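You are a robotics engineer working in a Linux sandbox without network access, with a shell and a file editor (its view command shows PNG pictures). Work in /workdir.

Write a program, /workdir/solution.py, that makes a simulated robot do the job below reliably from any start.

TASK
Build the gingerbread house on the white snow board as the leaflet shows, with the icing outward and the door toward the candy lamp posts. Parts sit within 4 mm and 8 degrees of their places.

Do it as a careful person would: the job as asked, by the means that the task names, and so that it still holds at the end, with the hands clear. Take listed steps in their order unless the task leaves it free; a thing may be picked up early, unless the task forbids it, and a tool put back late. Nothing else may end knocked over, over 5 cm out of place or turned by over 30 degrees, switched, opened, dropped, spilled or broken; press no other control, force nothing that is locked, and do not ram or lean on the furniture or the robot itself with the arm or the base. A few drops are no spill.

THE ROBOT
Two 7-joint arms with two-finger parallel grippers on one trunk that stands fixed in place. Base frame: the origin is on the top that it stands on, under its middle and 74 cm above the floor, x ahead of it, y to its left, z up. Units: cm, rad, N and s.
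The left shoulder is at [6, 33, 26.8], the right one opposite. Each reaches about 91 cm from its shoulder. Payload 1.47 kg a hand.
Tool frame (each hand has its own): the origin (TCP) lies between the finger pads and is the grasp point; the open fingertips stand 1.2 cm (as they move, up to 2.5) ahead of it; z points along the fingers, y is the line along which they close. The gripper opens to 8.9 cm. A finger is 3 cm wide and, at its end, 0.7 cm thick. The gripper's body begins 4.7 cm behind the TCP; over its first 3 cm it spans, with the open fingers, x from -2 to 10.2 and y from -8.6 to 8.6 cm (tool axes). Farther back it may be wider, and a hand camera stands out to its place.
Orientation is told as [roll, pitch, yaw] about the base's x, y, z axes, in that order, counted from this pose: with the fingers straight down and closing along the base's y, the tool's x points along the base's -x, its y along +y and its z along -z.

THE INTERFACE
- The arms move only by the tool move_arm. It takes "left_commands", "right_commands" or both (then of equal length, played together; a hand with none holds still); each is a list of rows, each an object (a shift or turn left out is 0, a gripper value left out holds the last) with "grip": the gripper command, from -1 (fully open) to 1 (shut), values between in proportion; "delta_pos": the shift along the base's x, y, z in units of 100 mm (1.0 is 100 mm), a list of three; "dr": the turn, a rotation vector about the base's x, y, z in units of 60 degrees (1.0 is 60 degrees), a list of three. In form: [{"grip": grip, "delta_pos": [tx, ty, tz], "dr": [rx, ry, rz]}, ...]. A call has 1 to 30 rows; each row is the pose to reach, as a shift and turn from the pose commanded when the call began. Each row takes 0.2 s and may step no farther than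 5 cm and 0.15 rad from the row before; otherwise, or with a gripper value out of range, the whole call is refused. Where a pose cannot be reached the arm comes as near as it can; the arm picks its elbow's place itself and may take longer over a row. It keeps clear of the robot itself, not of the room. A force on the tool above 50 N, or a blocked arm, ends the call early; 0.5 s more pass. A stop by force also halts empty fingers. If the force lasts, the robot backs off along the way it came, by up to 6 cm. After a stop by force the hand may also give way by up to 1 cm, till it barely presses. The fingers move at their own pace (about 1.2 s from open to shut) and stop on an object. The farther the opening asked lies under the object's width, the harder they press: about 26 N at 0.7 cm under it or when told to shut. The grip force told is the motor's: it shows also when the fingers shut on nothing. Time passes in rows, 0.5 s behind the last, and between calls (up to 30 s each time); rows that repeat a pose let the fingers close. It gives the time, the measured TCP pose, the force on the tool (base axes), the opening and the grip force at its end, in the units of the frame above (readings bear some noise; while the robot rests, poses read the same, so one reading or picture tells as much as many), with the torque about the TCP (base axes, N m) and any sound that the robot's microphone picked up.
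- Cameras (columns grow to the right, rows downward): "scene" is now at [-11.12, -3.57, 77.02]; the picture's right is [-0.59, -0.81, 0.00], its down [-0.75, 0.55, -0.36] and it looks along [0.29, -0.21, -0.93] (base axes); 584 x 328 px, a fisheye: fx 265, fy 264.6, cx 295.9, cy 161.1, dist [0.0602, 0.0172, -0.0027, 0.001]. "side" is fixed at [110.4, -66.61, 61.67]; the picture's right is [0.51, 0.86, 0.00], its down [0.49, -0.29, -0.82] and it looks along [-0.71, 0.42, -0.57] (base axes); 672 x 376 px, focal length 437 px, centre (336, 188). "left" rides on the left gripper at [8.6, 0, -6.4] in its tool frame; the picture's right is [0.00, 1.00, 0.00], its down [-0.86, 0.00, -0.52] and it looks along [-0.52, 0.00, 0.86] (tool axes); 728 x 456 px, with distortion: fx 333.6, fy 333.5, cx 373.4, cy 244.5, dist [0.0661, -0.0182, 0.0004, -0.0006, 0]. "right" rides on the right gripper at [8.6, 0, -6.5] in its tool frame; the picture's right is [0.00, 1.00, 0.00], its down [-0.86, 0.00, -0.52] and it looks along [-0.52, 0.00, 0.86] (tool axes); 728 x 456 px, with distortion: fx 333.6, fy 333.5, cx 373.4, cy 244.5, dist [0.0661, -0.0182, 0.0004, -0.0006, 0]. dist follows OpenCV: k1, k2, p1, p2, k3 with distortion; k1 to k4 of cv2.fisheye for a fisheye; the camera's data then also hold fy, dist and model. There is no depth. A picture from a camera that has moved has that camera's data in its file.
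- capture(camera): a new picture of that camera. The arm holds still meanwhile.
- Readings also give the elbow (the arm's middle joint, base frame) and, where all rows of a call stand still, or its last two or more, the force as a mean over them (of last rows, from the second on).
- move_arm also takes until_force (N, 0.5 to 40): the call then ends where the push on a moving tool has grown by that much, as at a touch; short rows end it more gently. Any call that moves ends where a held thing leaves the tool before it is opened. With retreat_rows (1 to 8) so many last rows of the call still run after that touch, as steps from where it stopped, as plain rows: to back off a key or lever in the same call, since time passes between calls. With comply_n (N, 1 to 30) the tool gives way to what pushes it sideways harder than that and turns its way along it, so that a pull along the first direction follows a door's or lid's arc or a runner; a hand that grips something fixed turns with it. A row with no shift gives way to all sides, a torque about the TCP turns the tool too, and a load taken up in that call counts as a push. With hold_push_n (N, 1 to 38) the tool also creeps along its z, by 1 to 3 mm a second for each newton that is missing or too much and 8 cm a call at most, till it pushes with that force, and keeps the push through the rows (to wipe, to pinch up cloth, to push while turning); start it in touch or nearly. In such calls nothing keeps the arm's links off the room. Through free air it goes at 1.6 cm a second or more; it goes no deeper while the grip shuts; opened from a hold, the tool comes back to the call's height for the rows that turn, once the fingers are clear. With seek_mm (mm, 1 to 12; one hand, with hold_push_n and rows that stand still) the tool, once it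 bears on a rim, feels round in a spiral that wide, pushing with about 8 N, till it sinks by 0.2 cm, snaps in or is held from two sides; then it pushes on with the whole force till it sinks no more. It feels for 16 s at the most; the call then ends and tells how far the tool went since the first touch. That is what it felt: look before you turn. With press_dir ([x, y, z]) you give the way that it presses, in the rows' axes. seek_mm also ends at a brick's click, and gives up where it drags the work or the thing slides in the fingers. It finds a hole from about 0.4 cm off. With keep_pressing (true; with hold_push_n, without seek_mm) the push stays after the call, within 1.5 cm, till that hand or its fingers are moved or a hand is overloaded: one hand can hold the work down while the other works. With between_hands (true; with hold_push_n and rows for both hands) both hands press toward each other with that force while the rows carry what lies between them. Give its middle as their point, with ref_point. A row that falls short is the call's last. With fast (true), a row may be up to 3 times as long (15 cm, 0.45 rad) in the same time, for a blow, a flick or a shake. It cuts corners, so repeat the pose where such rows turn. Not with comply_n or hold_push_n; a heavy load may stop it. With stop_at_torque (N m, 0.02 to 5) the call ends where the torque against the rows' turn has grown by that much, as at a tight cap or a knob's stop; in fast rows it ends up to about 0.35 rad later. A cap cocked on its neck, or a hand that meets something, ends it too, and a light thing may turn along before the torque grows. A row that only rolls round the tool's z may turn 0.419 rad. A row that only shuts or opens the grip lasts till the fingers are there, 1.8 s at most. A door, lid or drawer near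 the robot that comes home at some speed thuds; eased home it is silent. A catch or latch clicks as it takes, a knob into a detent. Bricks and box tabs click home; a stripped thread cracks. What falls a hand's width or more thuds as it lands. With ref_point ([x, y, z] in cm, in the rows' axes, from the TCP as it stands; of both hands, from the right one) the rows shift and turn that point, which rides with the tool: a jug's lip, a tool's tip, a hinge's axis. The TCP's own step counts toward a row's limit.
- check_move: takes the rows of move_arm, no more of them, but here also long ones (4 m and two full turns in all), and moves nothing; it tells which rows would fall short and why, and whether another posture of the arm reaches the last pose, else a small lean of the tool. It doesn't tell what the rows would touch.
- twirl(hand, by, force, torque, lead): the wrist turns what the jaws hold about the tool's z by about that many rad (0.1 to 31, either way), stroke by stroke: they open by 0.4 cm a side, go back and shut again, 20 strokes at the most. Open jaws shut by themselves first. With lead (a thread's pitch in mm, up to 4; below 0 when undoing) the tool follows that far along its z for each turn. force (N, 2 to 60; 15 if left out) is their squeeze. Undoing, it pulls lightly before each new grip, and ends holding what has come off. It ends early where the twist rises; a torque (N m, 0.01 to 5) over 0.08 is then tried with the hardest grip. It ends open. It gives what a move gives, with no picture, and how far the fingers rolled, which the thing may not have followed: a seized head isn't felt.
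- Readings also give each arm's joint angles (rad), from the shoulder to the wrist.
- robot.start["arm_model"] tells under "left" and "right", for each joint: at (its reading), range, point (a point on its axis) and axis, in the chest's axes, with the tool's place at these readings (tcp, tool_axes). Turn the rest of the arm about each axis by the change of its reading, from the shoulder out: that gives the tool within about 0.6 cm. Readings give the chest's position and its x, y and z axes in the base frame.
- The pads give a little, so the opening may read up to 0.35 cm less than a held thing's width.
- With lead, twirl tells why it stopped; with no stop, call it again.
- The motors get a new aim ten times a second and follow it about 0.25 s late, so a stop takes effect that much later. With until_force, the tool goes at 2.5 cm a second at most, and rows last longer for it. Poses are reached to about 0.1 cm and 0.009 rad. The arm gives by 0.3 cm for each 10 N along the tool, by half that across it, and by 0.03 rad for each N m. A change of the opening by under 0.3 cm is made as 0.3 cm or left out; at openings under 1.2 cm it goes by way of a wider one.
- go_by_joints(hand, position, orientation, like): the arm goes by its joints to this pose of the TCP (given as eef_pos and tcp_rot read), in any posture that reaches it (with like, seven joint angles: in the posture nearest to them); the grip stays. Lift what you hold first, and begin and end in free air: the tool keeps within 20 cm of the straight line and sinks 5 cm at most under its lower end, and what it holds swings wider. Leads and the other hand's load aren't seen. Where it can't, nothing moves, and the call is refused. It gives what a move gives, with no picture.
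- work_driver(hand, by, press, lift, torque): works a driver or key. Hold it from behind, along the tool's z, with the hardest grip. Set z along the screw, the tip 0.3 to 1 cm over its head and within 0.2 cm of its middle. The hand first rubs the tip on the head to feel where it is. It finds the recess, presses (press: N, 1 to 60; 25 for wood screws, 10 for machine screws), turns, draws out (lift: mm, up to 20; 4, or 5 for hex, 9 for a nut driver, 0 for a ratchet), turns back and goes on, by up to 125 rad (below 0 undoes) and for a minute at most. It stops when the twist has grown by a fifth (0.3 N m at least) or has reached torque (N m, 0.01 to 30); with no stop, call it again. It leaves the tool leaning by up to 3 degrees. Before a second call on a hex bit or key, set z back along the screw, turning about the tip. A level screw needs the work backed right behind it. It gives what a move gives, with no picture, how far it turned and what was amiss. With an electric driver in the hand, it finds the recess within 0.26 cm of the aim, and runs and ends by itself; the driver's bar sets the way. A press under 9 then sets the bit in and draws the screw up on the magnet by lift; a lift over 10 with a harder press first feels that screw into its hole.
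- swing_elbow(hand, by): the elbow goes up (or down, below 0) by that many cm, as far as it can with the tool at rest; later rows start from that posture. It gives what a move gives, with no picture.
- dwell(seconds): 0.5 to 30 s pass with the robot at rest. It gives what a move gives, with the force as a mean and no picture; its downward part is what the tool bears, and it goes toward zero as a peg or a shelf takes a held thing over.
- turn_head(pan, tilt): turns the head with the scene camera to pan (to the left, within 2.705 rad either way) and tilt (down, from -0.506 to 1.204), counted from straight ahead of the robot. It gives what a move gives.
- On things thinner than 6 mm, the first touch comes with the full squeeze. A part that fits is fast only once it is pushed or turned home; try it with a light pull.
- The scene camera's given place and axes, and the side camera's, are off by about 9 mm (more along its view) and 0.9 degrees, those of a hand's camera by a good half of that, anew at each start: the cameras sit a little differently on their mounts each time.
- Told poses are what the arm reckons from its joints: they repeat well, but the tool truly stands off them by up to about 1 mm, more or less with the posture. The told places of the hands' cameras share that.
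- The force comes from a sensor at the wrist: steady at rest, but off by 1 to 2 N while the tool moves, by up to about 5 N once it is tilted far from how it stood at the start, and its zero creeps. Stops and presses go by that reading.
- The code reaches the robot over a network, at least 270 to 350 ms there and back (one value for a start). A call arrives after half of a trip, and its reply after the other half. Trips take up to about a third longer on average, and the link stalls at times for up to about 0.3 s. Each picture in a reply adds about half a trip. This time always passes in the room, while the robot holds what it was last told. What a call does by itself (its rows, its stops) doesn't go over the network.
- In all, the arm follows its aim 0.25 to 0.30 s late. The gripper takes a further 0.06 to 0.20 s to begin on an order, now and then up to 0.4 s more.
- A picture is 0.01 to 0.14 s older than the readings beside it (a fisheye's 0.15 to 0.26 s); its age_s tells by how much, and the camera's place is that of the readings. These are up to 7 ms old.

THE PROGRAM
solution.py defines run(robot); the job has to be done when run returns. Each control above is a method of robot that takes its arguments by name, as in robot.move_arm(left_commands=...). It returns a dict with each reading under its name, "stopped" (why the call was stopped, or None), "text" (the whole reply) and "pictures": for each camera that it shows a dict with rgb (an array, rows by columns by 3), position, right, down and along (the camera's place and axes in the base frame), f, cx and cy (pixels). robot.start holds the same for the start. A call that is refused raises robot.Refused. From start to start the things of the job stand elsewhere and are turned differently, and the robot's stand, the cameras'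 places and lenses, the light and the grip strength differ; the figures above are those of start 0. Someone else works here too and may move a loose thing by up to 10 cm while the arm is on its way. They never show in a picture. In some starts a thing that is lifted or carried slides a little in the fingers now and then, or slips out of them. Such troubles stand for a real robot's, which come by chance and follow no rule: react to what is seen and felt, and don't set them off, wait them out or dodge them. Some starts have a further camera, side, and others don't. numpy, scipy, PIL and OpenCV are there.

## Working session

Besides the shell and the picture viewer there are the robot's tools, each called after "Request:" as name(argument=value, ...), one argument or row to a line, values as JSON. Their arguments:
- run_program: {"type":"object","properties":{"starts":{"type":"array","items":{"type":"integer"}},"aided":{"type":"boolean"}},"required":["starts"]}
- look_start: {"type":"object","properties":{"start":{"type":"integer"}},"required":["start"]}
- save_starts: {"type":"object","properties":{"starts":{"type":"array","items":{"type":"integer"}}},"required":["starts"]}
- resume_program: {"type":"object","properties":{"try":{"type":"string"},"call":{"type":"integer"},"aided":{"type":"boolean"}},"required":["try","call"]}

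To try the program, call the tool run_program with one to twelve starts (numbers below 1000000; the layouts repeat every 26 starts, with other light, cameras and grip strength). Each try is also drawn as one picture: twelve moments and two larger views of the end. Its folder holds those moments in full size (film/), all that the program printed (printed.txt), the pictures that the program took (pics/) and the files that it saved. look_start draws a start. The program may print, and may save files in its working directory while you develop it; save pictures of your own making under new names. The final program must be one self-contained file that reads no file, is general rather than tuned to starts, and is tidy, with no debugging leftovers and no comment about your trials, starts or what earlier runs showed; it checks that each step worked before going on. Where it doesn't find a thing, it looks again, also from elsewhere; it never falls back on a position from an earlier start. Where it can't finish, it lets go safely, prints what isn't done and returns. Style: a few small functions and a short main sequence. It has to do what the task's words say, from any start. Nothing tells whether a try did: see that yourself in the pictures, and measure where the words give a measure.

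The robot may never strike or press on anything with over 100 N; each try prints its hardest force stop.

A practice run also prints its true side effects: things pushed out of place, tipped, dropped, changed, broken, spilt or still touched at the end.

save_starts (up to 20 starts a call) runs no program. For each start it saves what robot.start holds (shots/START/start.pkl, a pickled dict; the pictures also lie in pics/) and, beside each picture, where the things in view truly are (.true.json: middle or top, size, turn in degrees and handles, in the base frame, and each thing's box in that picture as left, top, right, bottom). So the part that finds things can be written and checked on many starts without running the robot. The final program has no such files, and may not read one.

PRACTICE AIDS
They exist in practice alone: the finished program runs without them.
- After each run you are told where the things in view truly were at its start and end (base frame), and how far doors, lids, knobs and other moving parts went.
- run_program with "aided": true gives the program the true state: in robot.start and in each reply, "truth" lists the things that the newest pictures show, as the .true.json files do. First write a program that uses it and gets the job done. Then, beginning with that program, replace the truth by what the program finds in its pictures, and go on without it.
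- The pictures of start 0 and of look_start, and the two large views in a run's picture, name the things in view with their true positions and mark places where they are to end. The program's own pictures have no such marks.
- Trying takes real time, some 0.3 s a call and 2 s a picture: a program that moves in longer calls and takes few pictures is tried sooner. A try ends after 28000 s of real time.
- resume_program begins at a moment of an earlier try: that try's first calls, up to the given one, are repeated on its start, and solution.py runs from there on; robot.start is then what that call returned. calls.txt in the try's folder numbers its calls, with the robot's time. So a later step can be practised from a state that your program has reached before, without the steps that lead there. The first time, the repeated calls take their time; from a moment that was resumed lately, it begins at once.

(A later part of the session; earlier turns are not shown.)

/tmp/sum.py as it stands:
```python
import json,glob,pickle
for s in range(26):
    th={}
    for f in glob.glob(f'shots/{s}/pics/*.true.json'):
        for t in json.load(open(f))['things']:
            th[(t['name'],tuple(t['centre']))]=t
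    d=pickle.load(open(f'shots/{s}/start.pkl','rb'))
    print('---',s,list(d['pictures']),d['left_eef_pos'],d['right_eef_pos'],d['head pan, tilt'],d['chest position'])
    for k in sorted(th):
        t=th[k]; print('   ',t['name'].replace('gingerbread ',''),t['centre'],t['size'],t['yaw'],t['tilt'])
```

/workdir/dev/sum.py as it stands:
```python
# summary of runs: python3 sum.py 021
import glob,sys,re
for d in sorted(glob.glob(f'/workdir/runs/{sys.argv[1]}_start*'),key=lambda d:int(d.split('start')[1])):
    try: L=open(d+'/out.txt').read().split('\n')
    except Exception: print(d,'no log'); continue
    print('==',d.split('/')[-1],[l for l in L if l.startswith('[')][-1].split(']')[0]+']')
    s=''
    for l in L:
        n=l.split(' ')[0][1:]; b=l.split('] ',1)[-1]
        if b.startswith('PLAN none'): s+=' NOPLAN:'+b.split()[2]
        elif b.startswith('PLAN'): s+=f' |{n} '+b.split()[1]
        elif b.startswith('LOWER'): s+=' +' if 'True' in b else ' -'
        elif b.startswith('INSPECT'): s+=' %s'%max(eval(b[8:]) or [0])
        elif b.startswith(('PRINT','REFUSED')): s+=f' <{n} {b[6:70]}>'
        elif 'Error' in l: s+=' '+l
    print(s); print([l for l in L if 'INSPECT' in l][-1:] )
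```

```bash
cd /workdir/dev; python3 sum.py 029; cat f.sh; grep -n "left the tool" -B14 -A6 ../runs/029_start520/out.txt | cut -c1-220 | head -60
```

```text
== 029_start520 [423 1006s]
 |23 window + 0.17 |59 door + 0.18 |92 side + 0.24 |124 side + 0.19 |156 roof + 0.15 |185 roof + 0.17 |214 stick + 0.67 NOPLAN:lamp NOPLAN:lamp |240 fallen <247 right lamp post: stopped in row 3 (right hand): the held thing l> NOPLAN:lamp NOPLAN:lamp |267 fallen |303 fallen |338 lamp + 0.58 |367 lamp + 0.56 |398 fir + 0.26 <423 The house is built.>
['[422 1004s] INSPECT [0.18, 0.12, 0.0, 0.0, 0.16, 0.14, 0.26, 0.19, 0.15, 0.14]']
== 029_start521 [328 744s]
 |23 window + 0.18 |60 door + 0.19 |92 side + 0.37 |124 side + 0.35 |155 roof + 0.28 |183 roof + 0.34 |212 stick + 0.31 |239 lamp + 0.39 |270 lamp + 0.33 |302 fir + 0.3 <328 The house is built.>
['[327 743s] INSPECT [0.21, 0.08, 0.0, 0.0, 0.18, 0.3, 0.09, 0.14, 0.24, 0.11]']
== 029_start522 [323 770s]
 |23 window + 0.24 |57 door + 0.25 |90 side + 0.38 |121 side + 0.23 |152 roof + 0.24 |179 roof + 0.24 |208 stick + 0.22 |234 lamp + 0.34 |265 lamp + 0.31 |298 fir + 0.38 <323 The house is built.>
['[322 768s] INSPECT [0.19, 0.17, 0.0, 0.0, 0.19, 0.11, 0.21, 0.38, 0.26, 0.12]']
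== 029_start523 [351 824s]
 |23 window + 0.19 |59 door + 0.31 |91 side + 0.3 |123 side + 0.47 |154 roof <158 left roof: a part has moved> |178 roof + 0.52 |205 roof + 0.7 |234 stick + 0.68 |261 lamp + 0.65 |292 lamp + 0.61 |324 fir + 0.61 <351 The house is built.>
['[350 822s] INSPECT [0.11, 0.42, 0.0, 0.0, 0.61, 0.34, 0.14, 0.31, 0.18, 0.1]']
== 029_start524 [351 822s]
 |23 window + 0.1 |59 door + 0.13 |90 side + 0.26 |121 side + 0.43 |152 roof <156 left roof: a part has moved> |176 roof + 0.21 |204 roof + 0.17 |233 stick + 0.19 |260 lamp + 0.17 |292 lamp + 0.39 |324 fir + 0.17 <351 The house is built.>
['[350 820s] INSPECT [0.12, 0.14, 0.0, 0.0, 0.06, 0.17, 0.17, 0.13, 0.14, 0.1]']
== 029_start525 [364 871s]
 |23 window + 0.08 |59 door + 0.16 |92 side + 0.35 |123 side + 0.31 |155 roof + 0.3 |183 roof + 0.72 |212 stick + 0.68 |239 fallen |274 lamp + 0.54 |304 lamp + 0.43 |336 fir + 0.44 <364 The house is built.>
['[363 869s] INSPECT [0.09, 0.38, 0.0, 0.0, 0.09, 0.44, 0.33, 0.2, 0.2, 0.09]']
== 029_start526 [345 800s]
 |23 window + 0.3 |60 door + 0.3 |93 side + 0.35 |125 side - + 0.38 |169 roof + 0.37 |197 roof + 0.2 |226 stick + 0.58 |253 lamp + 0.34 |286 lamp + 0.27 |318 fir + 0.26 <345 The house is built.>
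['[344 798s] INSPECT [0.2, 0.16, 0.0, 0.0, 0.12, 0.08, 0.11, 0.26, 0.14, 0.09]']
== 029_start527 [331 783s]
 |23 window + 0.11 |59 door + 0.22 |93 side + 0.15 |124 side + 0.54 |155 roof + 0.35 |183 roof + 0.28 |212 stick + 0.27 |239 lamp + 0.57 |272 lamp + 0.29 |303 fir + 0.25 <331 The house is built.>
['[330 782s] INSPECT [0.2, 0.24, 0.0, 0.0, 0.23, 0.17, 0.25, 0.25, 0.17, 0.09]']
== 029_start541 [328 758s]
 |23 window + 0.37 |60 door + 0.41 |92 side + 0.4 |123 side + 0.42 |154 roof + 0.39 |182 roof + 0.48 |210 stick + 0.46 |237 lamp + 0.5 |269 lamp + 0.46 |299 fir + 0.47 <328 The house is built.>
['[327 756s] INSPECT [0.3, 0.2, 0.0, 0.0, 0.24, 0.47, 0.23, 0.33, 0.31, 0.15]']
== 029_start542 [332 767s]
 |23 window + 0.28 |59 door + 0.29 |92 side + 0.28 |123 side + 0.33 |155 roof + 0.27 |183 roof + 0.2 |212 stick + 0.23 |239 lamp + 0.62 |271 lamp + 0.39 |304 fir + 0.28 <332 The house is built.>
['[331 766s] INSPECT [0.21, 0.19, 0.0, 0.0, 0.16, 0.18, 0.24, 0.28, 0.23, 0.08]']
== 029_start543 [328 801s]
 |23 window + 0.15 |59 door + 0.19 |92 side + 0.32 |122 side + 0.34 |154 roof + 0.27 |182 roof + 0.2 |212 stick + 0.68 |238 lamp + 0.2 |270 lamp + 0.27 |303 fir + 0.26 <328 The house is built.>
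['[327 799s] INSPECT [0.14, 0.19, 0.0, 0.0, 0.18, 0.14, 0.14, 0.26, 0.07, 0.09]']
== 029_start545 [358 835s]
 |23 window + 0.12 |61 door + 0.11 |93 side + 0.18 |125 side + 0.21 |156 roof <160 left roof: a part has moved> |180 roof + 0.2 |207 roof + 0.27 |236 stick + 0.26 |263 lamp + 0.23 |294 lamp + 0.28 |327 fir + 0.29 <358 The house is built.>
['[357 834s] INSPECT [0.2, 0.06, 0.0, 0.0, 0.22, 0.22, 0.19, 0.29, 0.19, 0.18]']
f () 
{ 
    awk -v a=$2 -v b=$3 '{n=substr($1,2)+0} n>=a && n<=b' $1/out.txt | sed 's/stopped in row//; s/(right hand): the force on the tool changed by as much as was asked//; s/; the *F/F/' | cut -c1-${4:-190}
}
182-[237 532s]   track roof (206, 324) at(46.9 -16.3 10.7) tilt 40 ERR(0.0 0.0 -0.0) ttilt 40
183-[237 532s]   best roof [(238, 326), (236, 326), (236, 326)] at(54.9 -18.3 10.7) tilt 40 ERR(0.0 -0.0 -0.0) ttilt 40
184-[237 532s]   track roof (232, 324) at(54.9 -18.3 10.7) tilt 40 ERR(0.0 -0.0 -0.0) ttilt 40
185-[237 532s]   best stick [(91, 151), (89, 147), (73, 131)] at(51.0 -17.3 13.4) tilt 8 ERR(0.1 0.1 0.3) ttilt 90
186-[237 532s]   track stick (91, 151) at(51.0 -17.3 13.4) tilt 8 ERR(0.1 0.1 0.3) ttilt 90
187-[238 537s] INSPECT [0.15, 0.18, 0.0, 0.0, 0.11, 0.1, 0.67]
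188-[239 539s] PLAN none lamp at(34.7 -24.9 1.3) tilt 86 ERR(-0.0 -0.2 0.6) ttilt 86
189-[239 539s] PLAN none lamp at(34.7 -24.9 1.3) tilt 86 ERR(-0.0 -0.2 0.6) ttilt 86
190-[240 539s] PLAN fallen drawback [0.43333333333333335] tcp (2.3 -0.0 2.5) z (-0.98 0.00 -0.21) pick lean/twist (-3 8) 3 put (8 1) 272 cpu 29
191-[242 544s]   track lamp (41, 70) at(34.4 -24.7 1.3) tilt 86 ERR(-0.3 0.0 0.6) ttilt 86
192-[242 544s]   track lamp (41, 70) at(34.4 -24.7 1.3) tilt 86 ERR(-0.3 0.0 0.6) ttilt 86
193-[244 547s]   track lamp (39, 63) at(34.3 -24.8 1.3) tilt 86 ERR(-0.4 -0.1 0.6) ttilt 86
194-[244 547s]   track lamp (69, 138) at(34.4 -24.7 1.3) tilt 86 ERR(-0.3 0.0 0.6) ttilt 86
195-[246 553s]   grip 0.45 0.72 3.9
196:[247 554s] stop: stopped in row 3 (right hand): the held thing left the tool; the commanded pose is now the F [0.2, -0.4, 0.1]
197-[247 554s]   follow failed (-0.04 0.00 -1.78) [-0.068, -0.127, 0.37, 2.758, 0.065, 0.646, 3.033]
198:[247 554s] PRINT right lamp post: stopped in row 3 (right hand): the held thing left the tool; the commanded pose is now the measured one
199-[262 583s]   best board [(749, 890)] at(50.3 -19.7 1.2) tilt 0 ERR(0.0 0.1 0.1) ttilt 0
200-[262 583s]   track board (758, 906) at(50.3 -19.7 1.2) tilt 0 ERR(0.0 0.1 0.1) ttilt 0
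201-[262 583s]   track rack (966, 1199) at(23.5 -18.0 1.2) tilt 0
202-[262 583s]   track tray (326, 356) at(75.4 -19.5 1.0) tilt 0 ERR(0.1 -0.0 -0.1) ttilt 0
203-[262 583s]   best fir [(124, 259), (124, 259), (1, 370)] at(23.5 -29.2 4.4) tilt 0 ERR(0.0 0.0 -0.0) ttilt 0
204-[262 583s]   best lamp [(278, 405), (161, 257), (76, 104)] at(34.7 -24.6 0.6) tilt 84 ERR(-0.0 -0.0 -0.1) ttilt 86
```

```bash
cd /workdir/runs; grep -n "best lamp" 029_start520/out.txt | cut -c1-200; for d in 02[4-9]_start*; do grep -H "PLAN fallen" -A2 $d/out.txt | grep "track lamp" | head -1| cut -c1-160; done
```

```text
13:[18 38s]   best lamp [(317, 395), (222, 279), (79, 101)] at(34.7 -24.9 1.2) tilt 81 ERR(-0.0 0.0 0.1) ttilt 77
14:[18 38s]   best lamp [(79, 101), (60, 132), (37, 105)] at(22.6 -33.2 2.7) tilt 4 ERR(0.2 -0.0 -0.1) ttilt 0
204:[262 583s]   best lamp [(278, 405), (161, 257), (76, 104)] at(34.7 -24.6 0.6) tilt 84 ERR(-0.0 -0.0 -0.1) ttilt 86
205:[262 583s]   best lamp [(76, 104), (62, 93), (39, 104)] at(22.7 -33.2 2.8) tilt 8 ERR(0.3 0.0 -0.0) ttilt 0
232:[298 679s]   best lamp [(258, 297), (90, 134), (70, 100)] at(70.0 -24.8 1.8) tilt 86 ERR(0.1 -0.0 0.1) ttilt 86
233:[298 679s]   best lamp [(70, 100), (58, 95), (35, 105)] at(22.4 -33.2 2.8) tilt 1 ERR(0.0 -0.0 -0.0) ttilt 0
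258:[333 769s]   best lamp [(168, 176), (75, 102), (77, 145)] at(69.8 -20.1 3.8) tilt 0 ERR(0.0 0.0 0.0) ttilt 0
259:[333 769s]   best lamp [(75, 102), (77, 145), (37, 106)] at(22.5 -33.2 2.7) tilt 4 ERR(0.1 -0.0 -0.1) ttilt 0
327:[395 940s]   best lamp [(54, 70), (53, 71), (53, 71)] at(45.7 -26.7 3.9) tilt 1 ERR(0.1 0.0 -0.1) ttilt 0
352:[421 998s]   best lamp [(60, 73), (55, 71), (55, 71)] at(51.1 -28.0 4.0) tilt 2 ERR(0.1 -0.0 -0.0) ttilt 0
354:[421 998s]   best lamp [(55, 70), (55, 71), (55, 71)] at(45.7 -26.7 3.9) tilt 0 ERR(0.1 0.0 -0.1) ttilt 0
026_start296/out.txt-[242 557s]   track lamp (33, 60) at(34.8 -26.7 1.2) tilt 73 ERR(0.1 0.1 -0.0) ttilt 75
026_start301/out.txt-[274 643s]   track lamp (46, 59) at(34.7 -23.0 0.7) tilt 86 ERR(-0.1 -0.0 0.0) ttilt 86
027_start438/out.txt-[333 773s]   track lamp (57, 60) at(47.6 -32.5 0.8) tilt 86 ERR(-0.1 0.0 0.1) ttilt 86
028_start439/out.txt-[281 683s]   track lamp (54, 82) at(35.7 -30.8 0.8) tilt 86 ERR(-0.1 -0.1 0.1) ttilt 86
028_start462/out.txt-[305 741s]   track lamp (55, 61) at(39.6 -28.6 1.9) tilt 86 ERR(-0.0 0.0 -0.0) ttilt 86
028_start470/out.txt-[327 764s]   track lamp (28, 62) at(41.8 -30.8 0.8) tilt 86 ERR(-0.2 -0.2 0.1) ttilt 86
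029_start520/out.txt-[242 544s]   track lamp (41, 70) at(34.4 -24.7 1.3) tilt 86 ERR(-0.3 0.0 0.6) ttilt 86
029_start525/out.txt-[241 548s]   track lamp (47, 60) at(34.9 -27.4 0.7) tilt 86 ERR(0.1 -0.1 0.0) ttilt 86
```

Request:
run_program(
  starts=[528,529,530,531,532,533,534,535,536,537,538,539],
  aided=true,
)

```text
start 528: the program ran to its end; ended at 791 s after 329 calls; force stops 0; side effects: none; picture: runs/030_start528/film.png
truly, at the start (base frame, cm): white snow board middle [47.9, -19.1, 1.2], turned -13.0 degrees; gingerbread window gable middle [23.5, -6.8, 6.5], turned 0.0 degrees; gingerbread door gable middle [23.5, -12.4, 6.5], turned 0.0 degrees; gingerbread side wall middle [23.5, -18.0, 4.2], turned 0.0 degrees; gingerbread side wall middle [23.5, -23.6, 4.2], turned 0.0 degrees; gingerbread roof middle [75.0, -10.0, 2.3], turned 91.0 degrees; gingerbread roof middle [75.2, -21.6, 2.3], turned 91.0 degrees; peppermint ridge stick middle [75.4, -30.5, 2.3], turned 91.0 degrees; candy lamp post middle [17.6, -31.3, 3.8], turned -10.0 degrees; candy lamp post middle [29.5, -26.3, 3.8], turned -106.0 degrees; iced fir cookie middle [23.5, -29.2, 4.4], turned 0.0 degrees; gingerbread leaflet middle [47.6, 12.2, 13.3], turned 1.0 degrees; gingerbread rack middle [23.5, -18.0, 1.2], turned 0.0 degrees
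truly, at the end (base frame, cm): white snow board middle [48.1, -19.1, 1.2], turned -14.0 degrees; gingerbread window gable middle [50.1, -11.3, 6.7], turned 167.0 degrees; gingerbread door gable middle [47.4, -22.0, 6.7], turned -14.0 degrees; gingerbread side wall middle [53.7, -17.8, 4.4], turned 76.0 degrees; gingerbread side wall middle [43.7, -15.5, 4.4], turned -104.0 degrees; gingerbread roof middle [44.7, -15.7, 10.7], turned 166.0 degrees; gingerbread roof middle [52.8, -17.6, 10.7], turned 166.0 degrees; peppermint ridge stick middle [48.7, -16.6, 13.1], turned 166.0 degrees; candy lamp post middle [43.6, -26.1, 4.0], turned -120.0 degrees; candy lamp post middle [49.0, -27.3, 4.0], turned 117.0 degrees; iced fir cookie middle [54.2, -28.0, 4.6], turned -14.0 degrees; gingerbread rack middle [23.5, -18.0, 1.2], turned 0.0 degrees; gingerbread leaflet middle [47.6, 12.2, 13.3], turned 1.0 degrees; roof board middle [75.2, -19.4, 1.1], turned 1.0 degrees
The house is built.

start 529: the program ran to its end; ended at 848 s after 355 calls; force stops 0; side effects: none; picture: runs/030_start529/film.png
truly, at the start (base frame, cm): white snow board middle [48.3, -18.9, 1.2], turned 3.0 degrees; gingerbread window gable middle [23.5, -6.8, 6.5], turned 0.0 degrees; gingerbread door gable middle [23.5, -12.4, 6.5], turned 0.0 degrees; gingerbread side wall middle [23.5, -18.0, 4.2], turned 0.0 degrees; gingerbread side wall middle [23.5, -23.6, 4.2], turned 0.0 degrees; gingerbread roof middle [72.5, -8.6, 2.3], turned 90.0 degrees; gingerbread roof middle [72.5, -20.2, 2.3], turned 90.0 degrees; peppermint ridge stick middle [72.5, -29.2, 2.3], turned 90.0 degrees; candy lamp post middle [11.5, -21.8, 2.8], turned 123.0 degrees; candy lamp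 post middle [30.1, -29.8, 3.8], turned 0.0 degrees; iced fir cookie middle [23.5, -29.2, 4.4], turned 0.0 degrees; gingerbread leaflet middle [45.2, 11.2, 13.3], turned 8.0 degrees; gingerbread rack middle [23.5, -18.0, 1.2], turned 0.0 degrees; roof board middle [72.5, -18.0, 1.1], turned 0.0 degrees
truly, at the end (base frame, cm): white snow board middle [48.4, -18.9, 1.2], turned 3.0 degrees; gingerbread window gable middle [47.9, -11.0, 6.7], turned -177.0 degrees; gingerbread door gable middle [48.5, -21.9, 6.7], turned 3.0 degrees; gingerbread side wall middle [53.3, -16.2, 4.4], turned 93.0 degrees; gingerbread side wall middle [43.1, -16.8, 4.4], turned -87.0 degrees; gingerbread roof middle [52.4, -16.2, 10.7], turned 3.0 degrees; gingerbread roof middle [44.1, -16.6, 10.7], turned -177.0 degrees; peppermint ridge stick middle [48.2, -16.6, 13.1], turned -177.0 degrees; candy lamp post middle [46.0, -26.9, 4.0], turned -17.0 degrees; candy lamp post middle [51.6, -26.6, 4.0], turned -86.0 degrees; iced fir cookie middle [56.8, -25.6, 4.6], turned 4.0 degrees; gingerbread rack middle [23.5, -18.0, 1.2], turned 0.0 degrees; gingerbread leaflet middle [45.2, 11.2, 13.3], turned 8.0 degrees; roof board middle [72.5, -18.0, 1.1], turned 0.0 degrees
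ridge stick: stopped in row 5 (right hand): the held thing left the tool; the commanded pose is now the measured one
The house is built.

start 530: the program ran to its end; ended at 1002 s after 422 calls; force stops 0; side effects: none; picture: runs/030_start530/film.png
truly, at the start (base frame, cm): white snow board middle [49.9, -20.2, 1.2], turned -9.0 degrees; gingerbread window gable middle [23.5, -6.8, 6.5], turned 0.0 degrees; gingerbread door gable middle [23.5, -12.4, 6.5], turned 0.0 degrees; gingerbread side wall middle [23.5, -18.0, 4.2], turned 0.0 degrees; gingerbread side wall middle [23.5, -23.6, 4.2], turned 0.0 degrees; gingerbread roof middle [76.1, -10.0, 2.3], turned 85.0 degrees; gingerbread roof middle [75.2, -21.6, 2.3], turned 85.0 degrees; peppermint ridge stick middle [74.4, -30.6, 2.3], turned 85.0 degrees; candy lamp post middle [17.7, -15.2, 3.8], turned -60.0 degrees; candy lamp post middle [34.7, -26.8, 1.2], turned 83.0 degrees; iced fir cookie middle [23.5, -29.2, 4.4], turned 0.0 degrees; gingerbread leaflet middle [42.0, 10.0, 13.3], turned 6.0 degrees; roof board middle [75.3, -19.4, 1.1], turned -5.0 degrees; gingerbread rack middle [23.5, -18.0, 1.2], turned 0.0 degrees
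truly, at the end (base frame, cm): white snow board middle [49.8, -20.1, 1.2], turned -10.0 degrees; gingerbread window gable middle [51.1, -12.3, 6.7], turned 171.0 degrees; gingerbread door gable middle [49.3, -23.1, 6.7], turned -9.0 degrees; gingerbread side wall middle [55.3, -18.5, 4.4], turned 80.0 degrees; gingerbread side wall middle [45.1, -16.8, 4.4], turned -100.0 degrees; gingerbread roof middle [54.3, -18.5, 10.7], turned -10.0 degrees; gingerbread roof middle [46.1, -17.0, 10.7], turned 170.0 degrees; peppermint ridge stick middle [50.2, -17.7, 13.1], turned 171.0 degrees; candy lamp post middle [45.7, -27.3, 4.0], turned 141.0 degrees; candy lamp post middle [51.2, -28.3, 4.0], turned 155.0 degrees; iced fir cookie middle [56.5, -28.6, 4.6], turned -9.0 degrees; gingerbread rack middle [23.5, -18.0, 1.2], turned 0.0 degrees; gingerbread leaflet middle [42.0, 10.0, 13.3], turned 6.0 degrees; roof board middle [75.3, -19.4, 1.1], turned -5.0 degrees
right lamp post: a part has moved
The house is built.

start 531: the program ran to its end; ended at 794 s after 342 calls; force stops 0; side effects: none; picture: runs/030_start531/film.png
truly, at the start (base frame, cm): white snow board middle [52.0, -18.9, 1.2], turned 1.0 degrees; gingerbread window gable middle [23.5, -6.8, 6.5], turned 0.0 degrees; gingerbread door gable middle [23.5, -12.4, 6.5], turned 0.0 degrees; gingerbread side wall middle [23.5, -18.0, 4.2], turned 0.0 degrees; gingerbread side wall middle [23.5, -23.6, 4.2], turned 0.0 degrees; gingerbread roof middle [75.8, -8.4, 2.3], turned 95.0 degrees; gingerbread roof middle [76.8, -19.9, 2.3], turned 95.0 degrees; peppermint ridge stick middle [77.5, -28.9, 2.3], turned 95.0 degrees; candy lamp post middle [8.4, -23.0, 2.8], turned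 -124.0 degrees; candy lamp post middle [30.1, -29.8, 3.8], turned 0.0 degrees; iced fir cookie middle [23.5, -29.2, 4.4], turned 0.0 degrees; gingerbread leaflet middle [46.2, 10.4, 13.3], turned -3.0 degrees; gingerbread rack middle [23.5, -18.0, 1.2], turned 0.0 degrees
truly, at the end (base frame, cm): white snow board middle [51.8, -18.9, 1.2], turned 0.0 degrees; gingerbread window gable middle [51.7, -10.9, 6.7], turned -180.0 degrees; gingerbread door gable middle [51.8, -22.0, 6.7], turned 0.0 degrees; gingerbread side wall middle [57.0, -16.4, 4.4], turned 91.0 degrees; gingerbread side wall middle [46.7, -16.3, 4.4], turned -90.0 degrees; gingerbread roof middle [55.9, -16.5, 10.7], turned 0.0 degrees; gingerbread roof middle [47.6, -16.4, 10.7], turned -180.0 degrees; peppermint ridge stick middle [51.8, -16.4, 13.1], turned 0.0 degrees; candy lamp post middle [49.0, -26.7, 4.0], turned 77.0 degrees; candy lamp post middle [54.6, -26.7, 4.0], turned -80.0 degrees; iced fir cookie middle [59.8, -26.0, 4.6], turned 0.0 degrees; gingerbread rack middle [23.5, -18.0, 1.2], turned 0.0 degrees; gingerbread leaflet middle [46.2, 10.4, 13.3], turned -3.0 degrees
The house is built.

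start 532: the program ran to its end; ended at 1928 s after 787 calls; force stops 0; side effects: gh fir broken; picture: runs/030_start532/film.png
truly, at the start (base frame, cm): white snow board middle [50.1, -21.2, 1.2], turned 0.0 degrees; gingerbread window gable middle [23.5, -6.8, 6.5], turned 0.0 degrees; gingerbread door gable middle [23.5, -12.4, 6.5], turned 0.0 degrees; gingerbread side wall middle [23.5, -18.0, 4.2], turned 0.0 degrees; gingerbread side wall middle [23.5, -23.6, 4.2], turned 0.0 degrees; gingerbread roof middle [72.5, -8.6, 2.3], turned 90.0 degrees; gingerbread roof middle [72.5, -20.2, 2.3], turned 90.0 degrees; peppermint ridge stick middle [72.5, -29.2, 2.3], turned 90.0 degrees; candy lamp post middle [14.0, -24.7, 2.8], turned 30.0 degrees; candy lamp post middle [33.2, -24.2, 2.8], turned 159.0 degrees; iced fir cookie middle [23.5, -29.2, 4.4], turned 0.0 degrees; gingerbread leaflet middle [38.9, 11.5, 13.3], turned -12.0 degrees; gingerbread rack middle [23.5, -18.0, 1.2], turned 0.0 degrees; roof board middle [72.5, -18.0, 1.1], turned 0.0 degrees
truly, at the end (base frame, cm): white snow board middle [49.9, -21.2, 1.2], turned -1.0 degrees; gingerbread window gable middle [50.1, -13.2, 6.7], turned 179.0 degrees; gingerbread door gable middle [49.9, -24.2, 6.7], turned -1.0 degrees; gingerbread side wall middle [55.1, -18.7, 4.4], turned 89.0 degrees; gingerbread side wall middle [44.9, -18.5, 4.4], turned -91.0 degrees; gingerbread roof middle [54.2, -18.0, 10.7], turned -1.0 degrees; gingerbread roof middle [45.9, -18.6, 10.7], turned -1.0 degrees; peppermint ridge stick middle [50.0, -18.7, 13.1], turned 179.0 degrees; candy lamp post middle [46.9, -29.0, 4.0], turned -89.0 degrees; candy lamp post middle [52.5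, -29.1, 4.0], turned 27.0 degrees; iced fir cookie middle [1175.2, -435.3, -6070.6], turned -1.0 degrees; gingerbread rack middle [23.5, -18.0, 1.2], turned 0.0 degrees; gingerbread leaflet middle [38.9, 11.5, 13.3], turned -12.0 degrees; roof board middle [72.5, -18.0, 1.1], turned 0.0 degrees
left roof: a part has moved
fir: a part isn't where it was put
fir: a part has moved
fir: a part has moved
ridge stick: a part isn't where it was put
fir: no part for it is within reach
fir: no part for it is within reach
fir: no part for it is within reach
fir: no part for it is within reach
fir: no part for it is within reach
Not done: right roof, fir

start 533: the program ran to its end; ended at 925 s after 396 calls; force stops 0; side effects: none; picture: runs/030_start533/film.png
truly, at the start (base frame, cm): white snow board middle [47.8, -17.4, 1.2], turned -2.0 degrees; gingerbread window gable middle [23.5, -6.8, 6.5], turned 0.0 degrees; gingerbread door gable middle [23.5, -12.4, 6.5], turned 0.0 degrees; gingerbread side wall middle [23.5, -18.0, 4.2], turned 0.0 degrees; gingerbread side wall middle [23.5, -23.6, 4.2], turned 0.0 degrees; gingerbread roof middle [77.5, -1.1, 1.9], turned 94.0 degrees; gingerbread roof middle [72.5, -20.2, 2.3], turned 90.0 degrees; peppermint ridge stick middle [72.5, -29.2, 2.3], turned 90.0 degrees; candy lamp post middle [15.7, -21.5, 3.8], turned -105.0 degrees; candy lamp post middle [34.7, -18.2, 1.4], turned 119.0 degrees; iced fir cookie middle [23.5, -29.2, 4.4], turned 0.0 degrees; gingerbread leaflet middle [46.5, 10.3, 13.3], turned 1.0 degrees; gingerbread rack middle [23.5, -18.0, 1.2], turned 0.0 degrees
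truly, at the end (base frame, cm): white snow board middle [47.8, -17.4, 1.2], turned -2.0 degrees; gingerbread window gable middle [48.1, -9.5, 6.7], turned 178.0 degrees; gingerbread door gable middle [47.7, -20.4, 6.7], turned -2.0 degrees; gingerbread side wall middle [53.1, -15.1, 4.4], turned 88.0 degrees; gingerbread side wall middle [42.8, -14.7, 4.4], turned -92.0 degrees; gingerbread roof middle [52.0, -15.1, 10.7], turned -2.0 degrees; gingerbread roof middle [43.7, -14.8, 10.7], turned 178.0 degrees; peppermint ridge stick middle [47.9, -15.0, 13.1], turned 178.0 degrees; candy lamp post middle [44.7, -25.2, 4.0], turned 133.0 degrees; candy lamp post middle [50.3, -25.3, 4.0], turned 136.0 degrees; iced fir cookie middle [55.6, -24.9, 4.6], turned -2.0 degrees; gingerbread rack middle [23.5, -18.0, 1.2], turned 0.0 degrees; gingerbread leaflet middle [46.5, 10.3, 13.3], turned 1.0 degrees; roof board middle [72.5, -18.0, 1.1], turned 0.0 degrees
The house is built.

start 534: the program ran to its end; ended at 759 s after 329 calls; force stops 0; side effects: none; picture: runs/030_start534/film.png
truly, at the start (base frame, cm): white snow board middle [48.6, -19.8, 1.2], turned -8.0 degrees; gingerbread window gable middle [24.4, -7.1, 6.5], turned -1.0 degrees; gingerbread door gable middle [24.3, -12.7, 6.5], turned -1.0 degrees; gingerbread side wall middle [24.2, -18.3, 4.2], turned -1.0 degrees; gingerbread side wall middle [24.1, -23.9, 4.2], turned -1.0 degrees; gingerbread roof middle [72.5, -8.6, 2.3], turned 90.0 degrees; gingerbread roof middle [72.5, -20.2, 2.3], turned 90.0 degrees; peppermint ridge stick middle [72.5, -29.2, 2.3], turned 90.0 degrees; candy lamp post middle [15.8, -18.1, 3.8], turned 155.0 degrees; candy lamp post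 middle [31.9, -26.1, 3.8], turned -175.0 degrees; iced fir cookie middle [24.0, -29.5, 4.4], turned -1.0 degrees; gingerbread leaflet middle [47.5, 12.2, 13.3], turned 10.0 degrees; gingerbread rack middle [24.2, -18.3, 1.2], turned -1.0 degrees
truly, at the end (base frame, cm): white snow board middle [48.4, -19.7, 1.2], turned -8.0 degrees; gingerbread window gable middle [49.6, -11.9, 6.7], turned 171.0 degrees; gingerbread door gable middle [48.0, -22.7, 6.7], turned -8.0 degrees; gingerbread side wall middle [53.9, -18.0, 4.4], turned 82.0 degrees; gingerbread side wall middle [43.7, -16.5, 4.4], turned -98.0 degrees; gingerbread roof middle [52.9, -17.8, 10.7], turned -9.0 degrees; gingerbread roof middle [44.7, -16.6, 10.7], turned 171.0 degrees; peppermint ridge stick middle [48.8, -17.3, 13.1], turned 171.0 degrees; candy lamp post middle [44.5, -27.1, 4.0], turned -4.0 degrees; candy lamp post middle [50.1, -27.9, 4.0], turned 42.0 degrees; iced fir cookie middle [55.3, -28.1, 4.6], turned -8.0 degrees; gingerbread rack middle [24.2, -18.3, 1.2], turned -1.0 degrees; roof board middle [72.5, -18.0, 1.1], turned 0.0 degrees; gingerbread leaflet middle [47.5, 12.2, 13.3], turned 10.0 degrees
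The house is built.

start 535: the program ran to its end; ended at 1241 s after 522 calls; force stops 0; side effects: none; picture: runs/030_start535/film.png
truly, at the start (base frame, cm): white snow board middle [49.3, -17.2, 1.2], turned 18.0 degrees; gingerbread window gable middle [23.5, -6.8, 6.5], turned 0.0 degrees; gingerbread door gable middle [23.5, -12.4, 6.5], turned 0.0 degrees; gingerbread side wall middle [23.5, -18.0, 4.2], turned 0.0 degrees; gingerbread side wall middle [23.5, -23.6, 4.2], turned 0.0 degrees; gingerbread roof middle [76.0, -10.3, 2.3], turned 85.0 degrees; gingerbread roof middle [75.0, -21.9, 2.3], turned 85.0 degrees; peppermint ridge stick middle [74.3, -30.8, 2.3], turned 85.0 degrees; candy lamp post middle [12.2, -23.9, 0.7], turned -88.0 degrees; candy lamp post middle [34.8, -23.0, 0.7], turned -97.0 degrees; iced fir cookie middle [23.5, -29.2, 4.4], turned 0.0 degrees; gingerbread leaflet middle [42.7, 11.2, 13.3], turned 6.0 degrees; gingerbread rack middle [23.5, -18.0, 1.2], turned 0.0 degrees
truly, at the end (base frame, cm): white snow board middle [49.3, -17.2, 1.2], turned 18.0 degrees; gingerbread window gable middle [46.8, -9.7, 6.7], turned -161.0 degrees; gingerbread door gable middle [50.3, -20.1, 6.7], turned 19.0 degrees; gingerbread side wall middle [53.4, -13.2, 4.4], turned 109.0 degrees; gingerbread side wall middle [43.6, -16.6, 4.4], turned -71.0 degrees; gingerbread roof middle [52.5, -13.6, 10.7], turned 18.0 degrees; gingerbread roof middle [44.6, -16.1, 10.7], turned -162.0 degrees; peppermint ridge stick middle [48.5, -14.9, 13.1], turned -161.0 degrees; candy lamp post middle [49.1, -25.5, 4.0], turned -15.0 degrees; candy lamp post middle [54.4, -23.7, 4.0], turned -4.0 degrees; iced fir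 cookie middle [59.2, -21.5, 4.6], turned 18.0 degrees; gingerbread rack middle [23.5, -18.0, 1.2], turned 0.0 degrees; gingerbread leaflet middle [42.7, 11.2, 13.3], turned 6.0 degrees; roof board middle [75.2, -19.7, 1.1], turned -5.0 degrees
left roof: stopped in row 6 (right hand): the held thing left the tool; the commanded pose is now the measured one
The house is built.

start 536: the program ran to its end; ended at 1009 s after 425 calls; force stops 0; side effects: none; picture: runs/030_start536/film.png
truly, at the start (base frame, cm): white snow board middle [48.3, -17.3, 1.2], turned -5.0 degrees; gingerbread window gable middle [23.5, -6.8, 6.5], turned 0.0 degrees; gingerbread door gable middle [23.5, -12.4, 6.5], turned 0.0 degrees; gingerbread side wall middle [23.5, -18.0, 4.2], turned 0.0 degrees; gingerbread side wall middle [23.5, -23.6, 4.2], turned 0.0 degrees; gingerbread roof middle [72.7, -8.8, 2.3], turned 91.0 degrees; gingerbread roof middle [72.8, -20.4, 2.3], turned 91.0 degrees; peppermint ridge stick middle [72.9, -29.4, 2.3], turned 91.0 degrees; candy lamp post middle [14.1, -20.2, 2.8], turned -137.0 degrees; candy lamp post middle [31.7, -24.5, 3.8], turned -127.0 degrees; iced fir cookie middle [23.5, -29.2, 4.4], turned 0.0 degrees; gingerbread leaflet middle [45.2, 12.1, 13.3], turned 0.0 degrees; gingerbread rack middle [23.5, -18.0, 1.2], turned 0.0 degrees
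truly, at the end (base frame, cm): white snow board middle [48.3, -17.3, 1.2], turned -5.0 degrees; gingerbread window gable middle [49.1, -9.4, 6.7], turned 175.0 degrees; gingerbread door gable middle [48.0, -20.2, 6.7], turned -5.0 degrees; gingerbread side wall middle [53.7, -15.4, 4.4], turned 85.0 degrees; gingerbread side wall middle [43.4, -14.4, 4.4], turned -95.0 degrees; gingerbread roof middle [44.4, -14.4, 10.7], turned 174.0 degrees; gingerbread roof middle [52.7, -15.1, 10.7], turned -6.0 degrees; peppermint ridge stick middle [48.5, -14.9, 13.1], turned 174.0 degrees; candy lamp post middle [44.8, -24.8, 4.0], turned 93.0 degrees; candy lamp post middle [50.4, -25.3, 4.0], turned 174.0 degrees; iced fir cookie middle [55.6, -25.2, 4.6], turned -6.0 degrees; gingerbread rack middle [23.5, -18.0, 1.2], turned 0.0 degrees; gingerbread leaflet middle [45.2, 12.1, 13.3], turned 0.0 degrees; roof board middle [72.8, -18.2, 1.1], turned 1.0 degrees
window gable: stopped in row 8 (right hand): the held thing left the tool; the commanded pose is now the measured one
left roof: stopped in row 7 (right hand): the held thing left the tool; the commanded pose is now the measured one
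fir: the fingers missed the part
The house is built.

start 537: the program ran to its end; ended at 838 s after 358 calls; force stops 0; side effects: none; picture: runs/030_start537/film.png
truly, at the start (base frame, cm): white snow board middle [50.6, -22.2, 1.2], turned -1.0 degrees; gingerbread window gable middle [23.5, -6.8, 6.5], turned 0.0 degrees; gingerbread door gable middle [23.5, -12.4, 6.5], turned 0.0 degrees; gingerbread side wall middle [23.5, -18.0, 4.2], turned 0.0 degrees; gingerbread side wall middle [23.5, -23.6, 4.2], turned 0.0 degrees; gingerbread roof middle [72.5, -8.6, 2.3], turned 90.0 degrees; gingerbread roof middle [72.5, -20.2, 2.3], turned 90.0 degrees; peppermint ridge stick middle [72.5, -29.2, 2.3], turned 90.0 degrees; candy lamp post middle [17.4, -20.8, 3.8], turned -100.0 degrees; candy lamp post middle [34.0, -19.1, 2.8], turned -148.0 degrees; iced fir cookie middle [23.5, -29.2, 4.4], turned 0.0 degrees; gingerbread leaflet middle [50.4, 11.7, 13.3], turned 5.0 degrees; gingerbread rack middle [23.5, -18.0, 1.2], turned 0.0 degrees
truly, at the end (base frame, cm): white snow board middle [50.3, -22.2, 1.2], turned -1.0 degrees; gingerbread window gable middle [50.5, -14.3, 6.7], turned 179.0 degrees; gingerbread door gable middle [50.2, -25.1, 6.7], turned -1.0 degrees; gingerbread side wall middle [55.5, -19.7, 4.4], turned 89.0 degrees; gingerbread side wall middle [45.2, -19.7, 4.4], turned -91.0 degrees; gingerbread roof middle [54.5, -19.8, 10.7], turned -2.0 degrees; gingerbread roof middle [46.2, -19.6, 10.7], turned 178.0 degrees; peppermint ridge stick middle [50.4, -19.7, 13.1], turned 179.0 degrees; candy lamp post middle [47.3, -30.0, 4.0], turned 120.0 degrees; candy lamp post middle [52.9, -30.1, 4.0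], turned 88.0 degrees; iced fir cookie middle [58.1, -29.6, 4.6], turned -2.0 degrees; gingerbread rack middle [23.5, -18.0, 1.2], turned 0.0 degrees; roof board middle [72.5, -18.0, 1.1], turned 0.0 degrees; gingerbread leaflet middle [50.4, 11.7, 13.3], turned 5.0 degrees
right roof: a part has moved
The house is built.

start 538: the program ran to its end; ended at 812 s after 353 calls; force stops 0; side effects: none; picture: runs/030_start538/film.png
truly, at the start (base frame, cm): white snow board middle [47.8, -19.9, 1.2], turned 7.0 degrees; gingerbread window gable middle [23.6, -6.7, 6.5], turned 1.0 degrees; gingerbread door gable middle [23.7, -12.3, 6.5], turned 1.0 degrees; gingerbread side wall middle [23.7, -17.8, 4.2], turned 1.0 degrees; gingerbread side wall middle [23.8, -23.4, 4.2], turned 1.0 degrees; gingerbread roof middle [73.7, -9.3, 2.3], turned 90.0 degrees; gingerbread roof middle [73.8, -20.9, 2.3], turned 90.0 degrees; peppermint ridge stick middle [73.9, -29.9, 2.3], turned 90.0 degrees; candy lamp post middle [19.7, -33.3, 2.8], turned 72.0 degrees; candy lamp post middle [31.5, -23.4, 3.8], turned 117.0 degrees; iced fir cookie middle [23.9, -29.0, 4.4], turned 1.0 degrees; gingerbread leaflet middle [48.7, 10.0, 13.3], turned -4.0 degrees; gingerbread rack middle [23.7, -17.8, 1.2], turned 1.0 degrees
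truly, at the end (base frame, cm): white snow board middle [47.8, -19.9, 1.2], turned 7.0 degrees; gingerbread window gable middle [46.8, -11.9, 6.7], turned -173.0 degrees; gingerbread door gable middle [48.1, -22.8, 6.7], turned 7.0 degrees; gingerbread side wall middle [52.6, -16.7, 4.4], turned 97.0 degrees; gingerbread side wall middle [42.3, -18.1, 4.4], turned -83.0 degrees; gingerbread roof middle [43.4, -17.8, 10.7], turned -173.0 degrees; gingerbread roof middle [51.6, -16.8, 10.7], turned -173.0 degrees; peppermint ridge stick middle [47.5, -17.4, 13.1], turned -173.0 degrees; candy lamp post middle [45.9, -28.0, 4.0], turned 46.0 degrees; candy lamp post middle [51.5, -27.3, 4.0], turned -15.0 degrees; iced fir cookie middle [56.6, -26.1, 4.6], turned 7.0 degrees; gingerbread rack middle [23.7, -17.8, 1.2], turned 1.0 degrees; gingerbread leaflet middle [48.7, 10.0, 13.3], turned -4.0 degrees; roof board middle [73.8, -18.7, 1.1], turned 0.0 degrees
left roof: a part has moved
The house is built.

start 539: the program ran to its end; ended at 787 s after 332 calls; force stops 0; side effects: none; picture: runs/030_start539/film.png
truly, at the start (base frame, cm): white snow board middle [47.7, -23.8, 1.2], turned 2.0 degrees; gingerbread window gable middle [25.0, -7.6, 6.5], turned -4.0 degrees; gingerbread door gable middle [24.6, -13.2, 6.5], turned -4.0 degrees; gingerbread side wall middle [24.3, -18.8, 4.2], turned -4.0 degrees; gingerbread side wall middle [23.9, -24.4, 4.2], turned -4.0 degrees; gingerbread roof middle [72.5, -8.6, 2.3], turned 90.0 degrees; gingerbread roof middle [72.5, -20.2, 2.3], turned 90.0 degrees; peppermint ridge stick middle [72.5, -29.2, 2.3], turned 90.0 degrees; candy lamp post middle [17.4, -20.9, 3.8], turned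 114.0 degrees; candy lamp post middle [28.5, -21.9, 3.8], turned 145.0 degrees; iced fir cookie middle [23.5, -30.0, 4.4], turned -4.0 degrees; gingerbread leaflet middle [41.7, 11.9, 13.3], turned 13.0 degrees; gingerbread rack middle [24.3, -18.8, 1.2], turned -4.0 degrees; roof board middle [72.5, -18.0, 1.1], turned 0.0 degrees
truly, at the end (base frame, cm): white snow board middle [47.6, -23.8, 1.2], turned 2.0 degrees; gingerbread window gable middle [47.4, -15.9, 6.7], turned -179.0 degrees; gingerbread door gable middle [47.7, -26.7, 6.7], turned 1.0 degrees; gingerbread side wall middle [52.7, -21.2, 4.4], turned 91.0 degrees; gingerbread side wall middle [42.4, -21.5, 4.4], turned -88.0 degrees; gingerbread roof middle [51.7, -21.2, 10.7], turned 2.0 degrees; gingerbread roof middle [43.4, -21.4, 10.7], turned -178.0 degrees; peppermint ridge stick middle [47.6, -21.4, 13.1], turned -178.0 degrees; candy lamp post middle [45.0, -31.7, 4.0], turned -16.0 degrees; candy lamp post middle [50.6, -31.6, 4.0], turned 75.0 degrees; iced fir cookie middle [55.8, -30.8, 4.6], turned 2.0 degrees; gingerbread rack middle [24.3, -18.8, 1.2], turned -4.0 degrees; gingerbread leaflet middle [41.7, 11.9, 13.3], turned 13.0 degrees; roof board middle [72.5, -18.0, 1.1], turned 0.0 degrees
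The house is built.
```

```bash
cd /workdir/dev; python3 sum.py 030 | grep -A2 -E "start(529|530|532|535|536)"; cd ../runs; source ../dev/f.sh; grep -n "left the tool" -B3 -A2 030_start529/out.txt 030_start536/out.txt 030_start535/out.txt | cut -c1-200
```

```text
== 030_start529 [355 847s]
 |23 window + 0.07 |59 door + 0.16 |91 side + 0.16 |122 side + 0.26 |153 roof + 0.17 |180 roof + 0.17 |209 stick <216 ridge stick: stopped in row 5 (right hand): the held thing left > |236 stick + 0.3 |263 lamp + 0.27 |295 lamp + 0.23 |328 fir + 0.26 <355 The house is built.>
['[354 845s] INSPECT [0.11, 0.1, 0.0, 0.0, 0.26, 0.26, 0.15, 0.22, 0.22, 0.11]']
== 030_start530 [422 1002s]
 |23 window + 0.19 |59 door + 0.22 |92 side + 0.16 |123 side + 0.22 |155 roof + 0.27 |183 roof + 0.32 |213 stick + 0.33 NOPLAN:lamp NOPLAN:lamp |240 fallen <242 right lamp post: a part has moved> NOPLAN:lamp NOPLAN:lamp |263 fallen |299 fallen |334 lamp + 0.31 |363 lamp + 0.38 |395 fir + 0.34 <422 The house is built.>
['[421 1000s] INSPECT [0.19, 0.11, 0.0, 0.0, 0.26, 0.33, 0.19, 0.33, 0.34, 0.17]']
--
== 030_start532 [787 1928s]
 |23 window + 0.12 |59 door + 0.16 |92 side - + 0.15 |136 side + 0.24 |169 roof <173 left roof: a part has moved> |193 roof + 0.27 |221 roof + 0.22 |250 stick + 0.23 |277 lamp + 0.57 |309 lamp + 0.47 |344 fir - - - - + <410 fir: a part isn't where it was put> |430 fir <432 fir: a part has moved> |467 fir <471 fir: a part has moved> |522 stick + <546 ridge stick: a part isn't where it was put> <594 fir: no part for it is within reach> <642 fir: no part for it is within reach> <690 fir: no part for it is within reach> <738 fir: no part for it is within reach> <786 fir: no part for it is within reach> <787 Not done: right roof, fir>
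['[342 824s] INSPECT [0.11, 0.16, 0.0, 0.0, 0.14, 0.24, 0.47, 0.1, 0.34]']
--
== 030_start535 [522 1241s]
 |23 window + 0.2 |61 door + 0.21 |93 side + 0.35 |125 side + 0.38 |156 roof <163 left roof: stopped in row 6 (right hand): the held thing left th> |183 roof + 0.25 |211 roof + 0.26 |240 stick + 0.83 |267 stick + 0.64 NOPLAN:lamp NOPLAN:lamp |294 fallen |328 fallen |363 lamp + 0.58 NOPLAN:lamp NOPLAN:lamp |393 fallen |428 fallen |463 lamp + 0.26 |495 fir + 0.25 <522 The house is built.>
['[521 1239s] INSPECT [0.16, 0.17, 0.0, 0.0, 0.15, 0.15, 0.16, 0.25, 0.23, 0.09]']
== 030_start536 [425 1009s]
 |23 window <33 window gable: stopped in row 8 (right hand): the held thing left> |55 window + 0.16 |90 door + 0.17 |124 side + 0.32 |156 side + 0.34 |188 roof <196 left roof: stopped in row 7 (right hand): the held thing left th> |217 roof + 0.32 |246 roof + 0.25 |275 stick + 0.23 |301 lamp + 0.4 |331 lamp + 0.36 |363 fir <378 fir: the fingers missed the part> |398 fir + 0.49 <425 The house is built.>
['[424 1007s] INSPECT [0.16, 0.14, 0.0, 0.0, 0.12, 0.22, 0.49, 0.13, 0.19, 0.11]']
030_start529/out.txt-167-[213 496s]   track stick (36, 53) at(72.5 -29.2 2.4) tilt 1 ERR(0.0 -0.0 0.1) ttilt 90
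030_start529/out.txt-168-[213 496s]   track stick (72, 110) at(72.5 -29.2 2.4) tilt 1 ERR(0.0 -0.0 0.1) ttilt 90
030_start529/out.txt-169-[215 502s]   grip 0.7 1.12 9.4
030_start529/out.txt:170:[216 504s] stop: stopped in row 5 (right hand): the held thing left the tool; the commanded pose is now the F [0.0, 0.3, 0.1]
030_start529/out.txt-171-[216 504s]   follow failed (-0.00 -0.01 -0.91) [0.206, 0.89, -0.234, 1.223, 0.209, 1.059, -0.049]
030_start529/out.txt:172:[216 504s] PRINT ridge stick: stopped in row 5 (right hand): the held thing left the tool; the commanded pose is now the measured one
030_start529/out.txt-173-[231 535s]   best board [(1053, 1176)] at(48.4 -19.0 1.2) tilt 0 ERR(-0.0 -0.1 0.1) ttilt 0
030_start529/out.txt-174-[231 535s]   track board (1050, 1182) at(48.4 -19.0 1.2) tilt 0 ERR(-0.0 -0.1 0.1) ttilt 0
--
030_start536/out.txt-22-[29 76s]   track window (111, 140) at(23.5 -6.8 6.6) tilt 0 ERR(0.0 -0.0 0.1) ttilt 0
030_start536/out.txt-23-[29 76s]   track window (244, 274) at(23.5 -6.8 6.6) tilt 0 ERR(0.0 -0.0 0.1) ttilt 0
030_start536/out.txt-24-[31 83s]   grip 0.2 0.64 18.9
030_start536/out.txt:25:[33 88s] stop: stopped in row 8 (right hand): the held thing left the tool; the commanded pose is now the F [0.1, -0.2, -0.6]
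030_start536/out.txt-26-[33 88s]   follow failed (-23.36 2.93 4.39) [1.236, -0.592, -0.194, 2.681, -0.41, 0.949, -1.44]
030_start536/out.txt:27:[33 88s] PRINT window gable: stopped in row 8 (right hand): the held thing left the tool; the commanded pose is now the measured one
030_start536/out.txt-28-[50 125s]   best board [(2038, 2120), (2036, 2120), (956, 2142)] at(48.3 -17.3 1.2) tilt 0 ERR(0.0 -0.0 0.1) ttilt 0
030_start536/out.txt-29-[50 125s]   track board (2040, 2118) at(48.4 -17.3 1.2) tilt 0 ERR(0.1 -0.0 0.1) ttilt 0
--
030_start536/out.txt-142-[193 458s]   track roof (70, 98) at(72.7 -8.8 2.2) tilt 0 ERR(0.0 -0.0 -0.1) ttilt 0
030_start536/out.txt-143-[193 458s]   track roof (163, 219) at(72.7 -8.8 2.2) tilt 0 ERR(0.0 -0.0 -0.1) ttilt 0
030_start536/out.txt-144-[195 465s]   grip 1.45 1.96 11.3
030_start536/out.txt:145:[196 467s] stop: stopped in row 7 (right hand): the held thing left the tool; the commanded pose is now the F [-0.2, -0.3, 0.0]
030_start536/out.txt-146-[196 467s]   follow failed (-0.02 -0.00 -0.43) [0.251, 0.888, 0.113, 1.237, 0.014, 0.836, -0.494]
030_start536/out.txt:147:[196 467s] PRINT left roof: stopped in row 7 (right hand): the held thing left the tool; the commanded pose is now the measured one
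030_start536/out.txt-148-[212 500s]   best board [(1365, 1600), (1346, 1566), (655, 1464)] at(48.3 -17.3 1.2) tilt 0 ERR(0.0 0.0 0.1) ttilt 0
030_start536/out.txt-149-[212 500s]   track board (1356, 1568) at(48.3 -17.3 1.2) tilt 0 ERR(0.0 0.0 0.1) ttilt 0
--
030_start535/out.txt-116-[160 356s]   track roof (103, 123) at(75.0 -21.9 2.2) tilt 0 ERR(-0.0 0.0 -0.1) ttilt 0
030_start535/out.txt-117-[160 356s]   track roof (211, 249) at(75.0 -21.9 2.2) tilt 0 ERR(-0.0 0.0 -0.1) ttilt 0
030_start535/out.txt-118-[162 362s]   grip 1.45 1.96 12.0
030_start535/out.txt:119:[163 364s] stop: stopped in row 6 (right hand): the held thing left the tool; the commanded pose is now the F [0.2, 0.3, 0.1]
030_start535/out.txt-120-[163 364s]   follow failed (0.01 0.04 -0.80) [0.194, 0.981, -0.161, 1.045, 0.382, 1.11, 1.585]
030_start535/out.txt:121:[163 364s] PRINT left roof: stopped in row 6 (right hand): the held thing left the tool; the commanded pose is now the measured one
030_start535/out.txt-122-[178 392s]   best board [(1256, 1479), (1248, 1470), (590, 1483)] at(49.2 -17.2 1.2) tilt 0 ERR(-0.1 -0.0 0.1) ttilt 0
030_start535/out.txt-123-[178 392s]   track board (1268, 1482) at(49.2 -17.2 1.2) tilt 0 ERR(-0.1 -0.0 0.1) ttilt 0
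```

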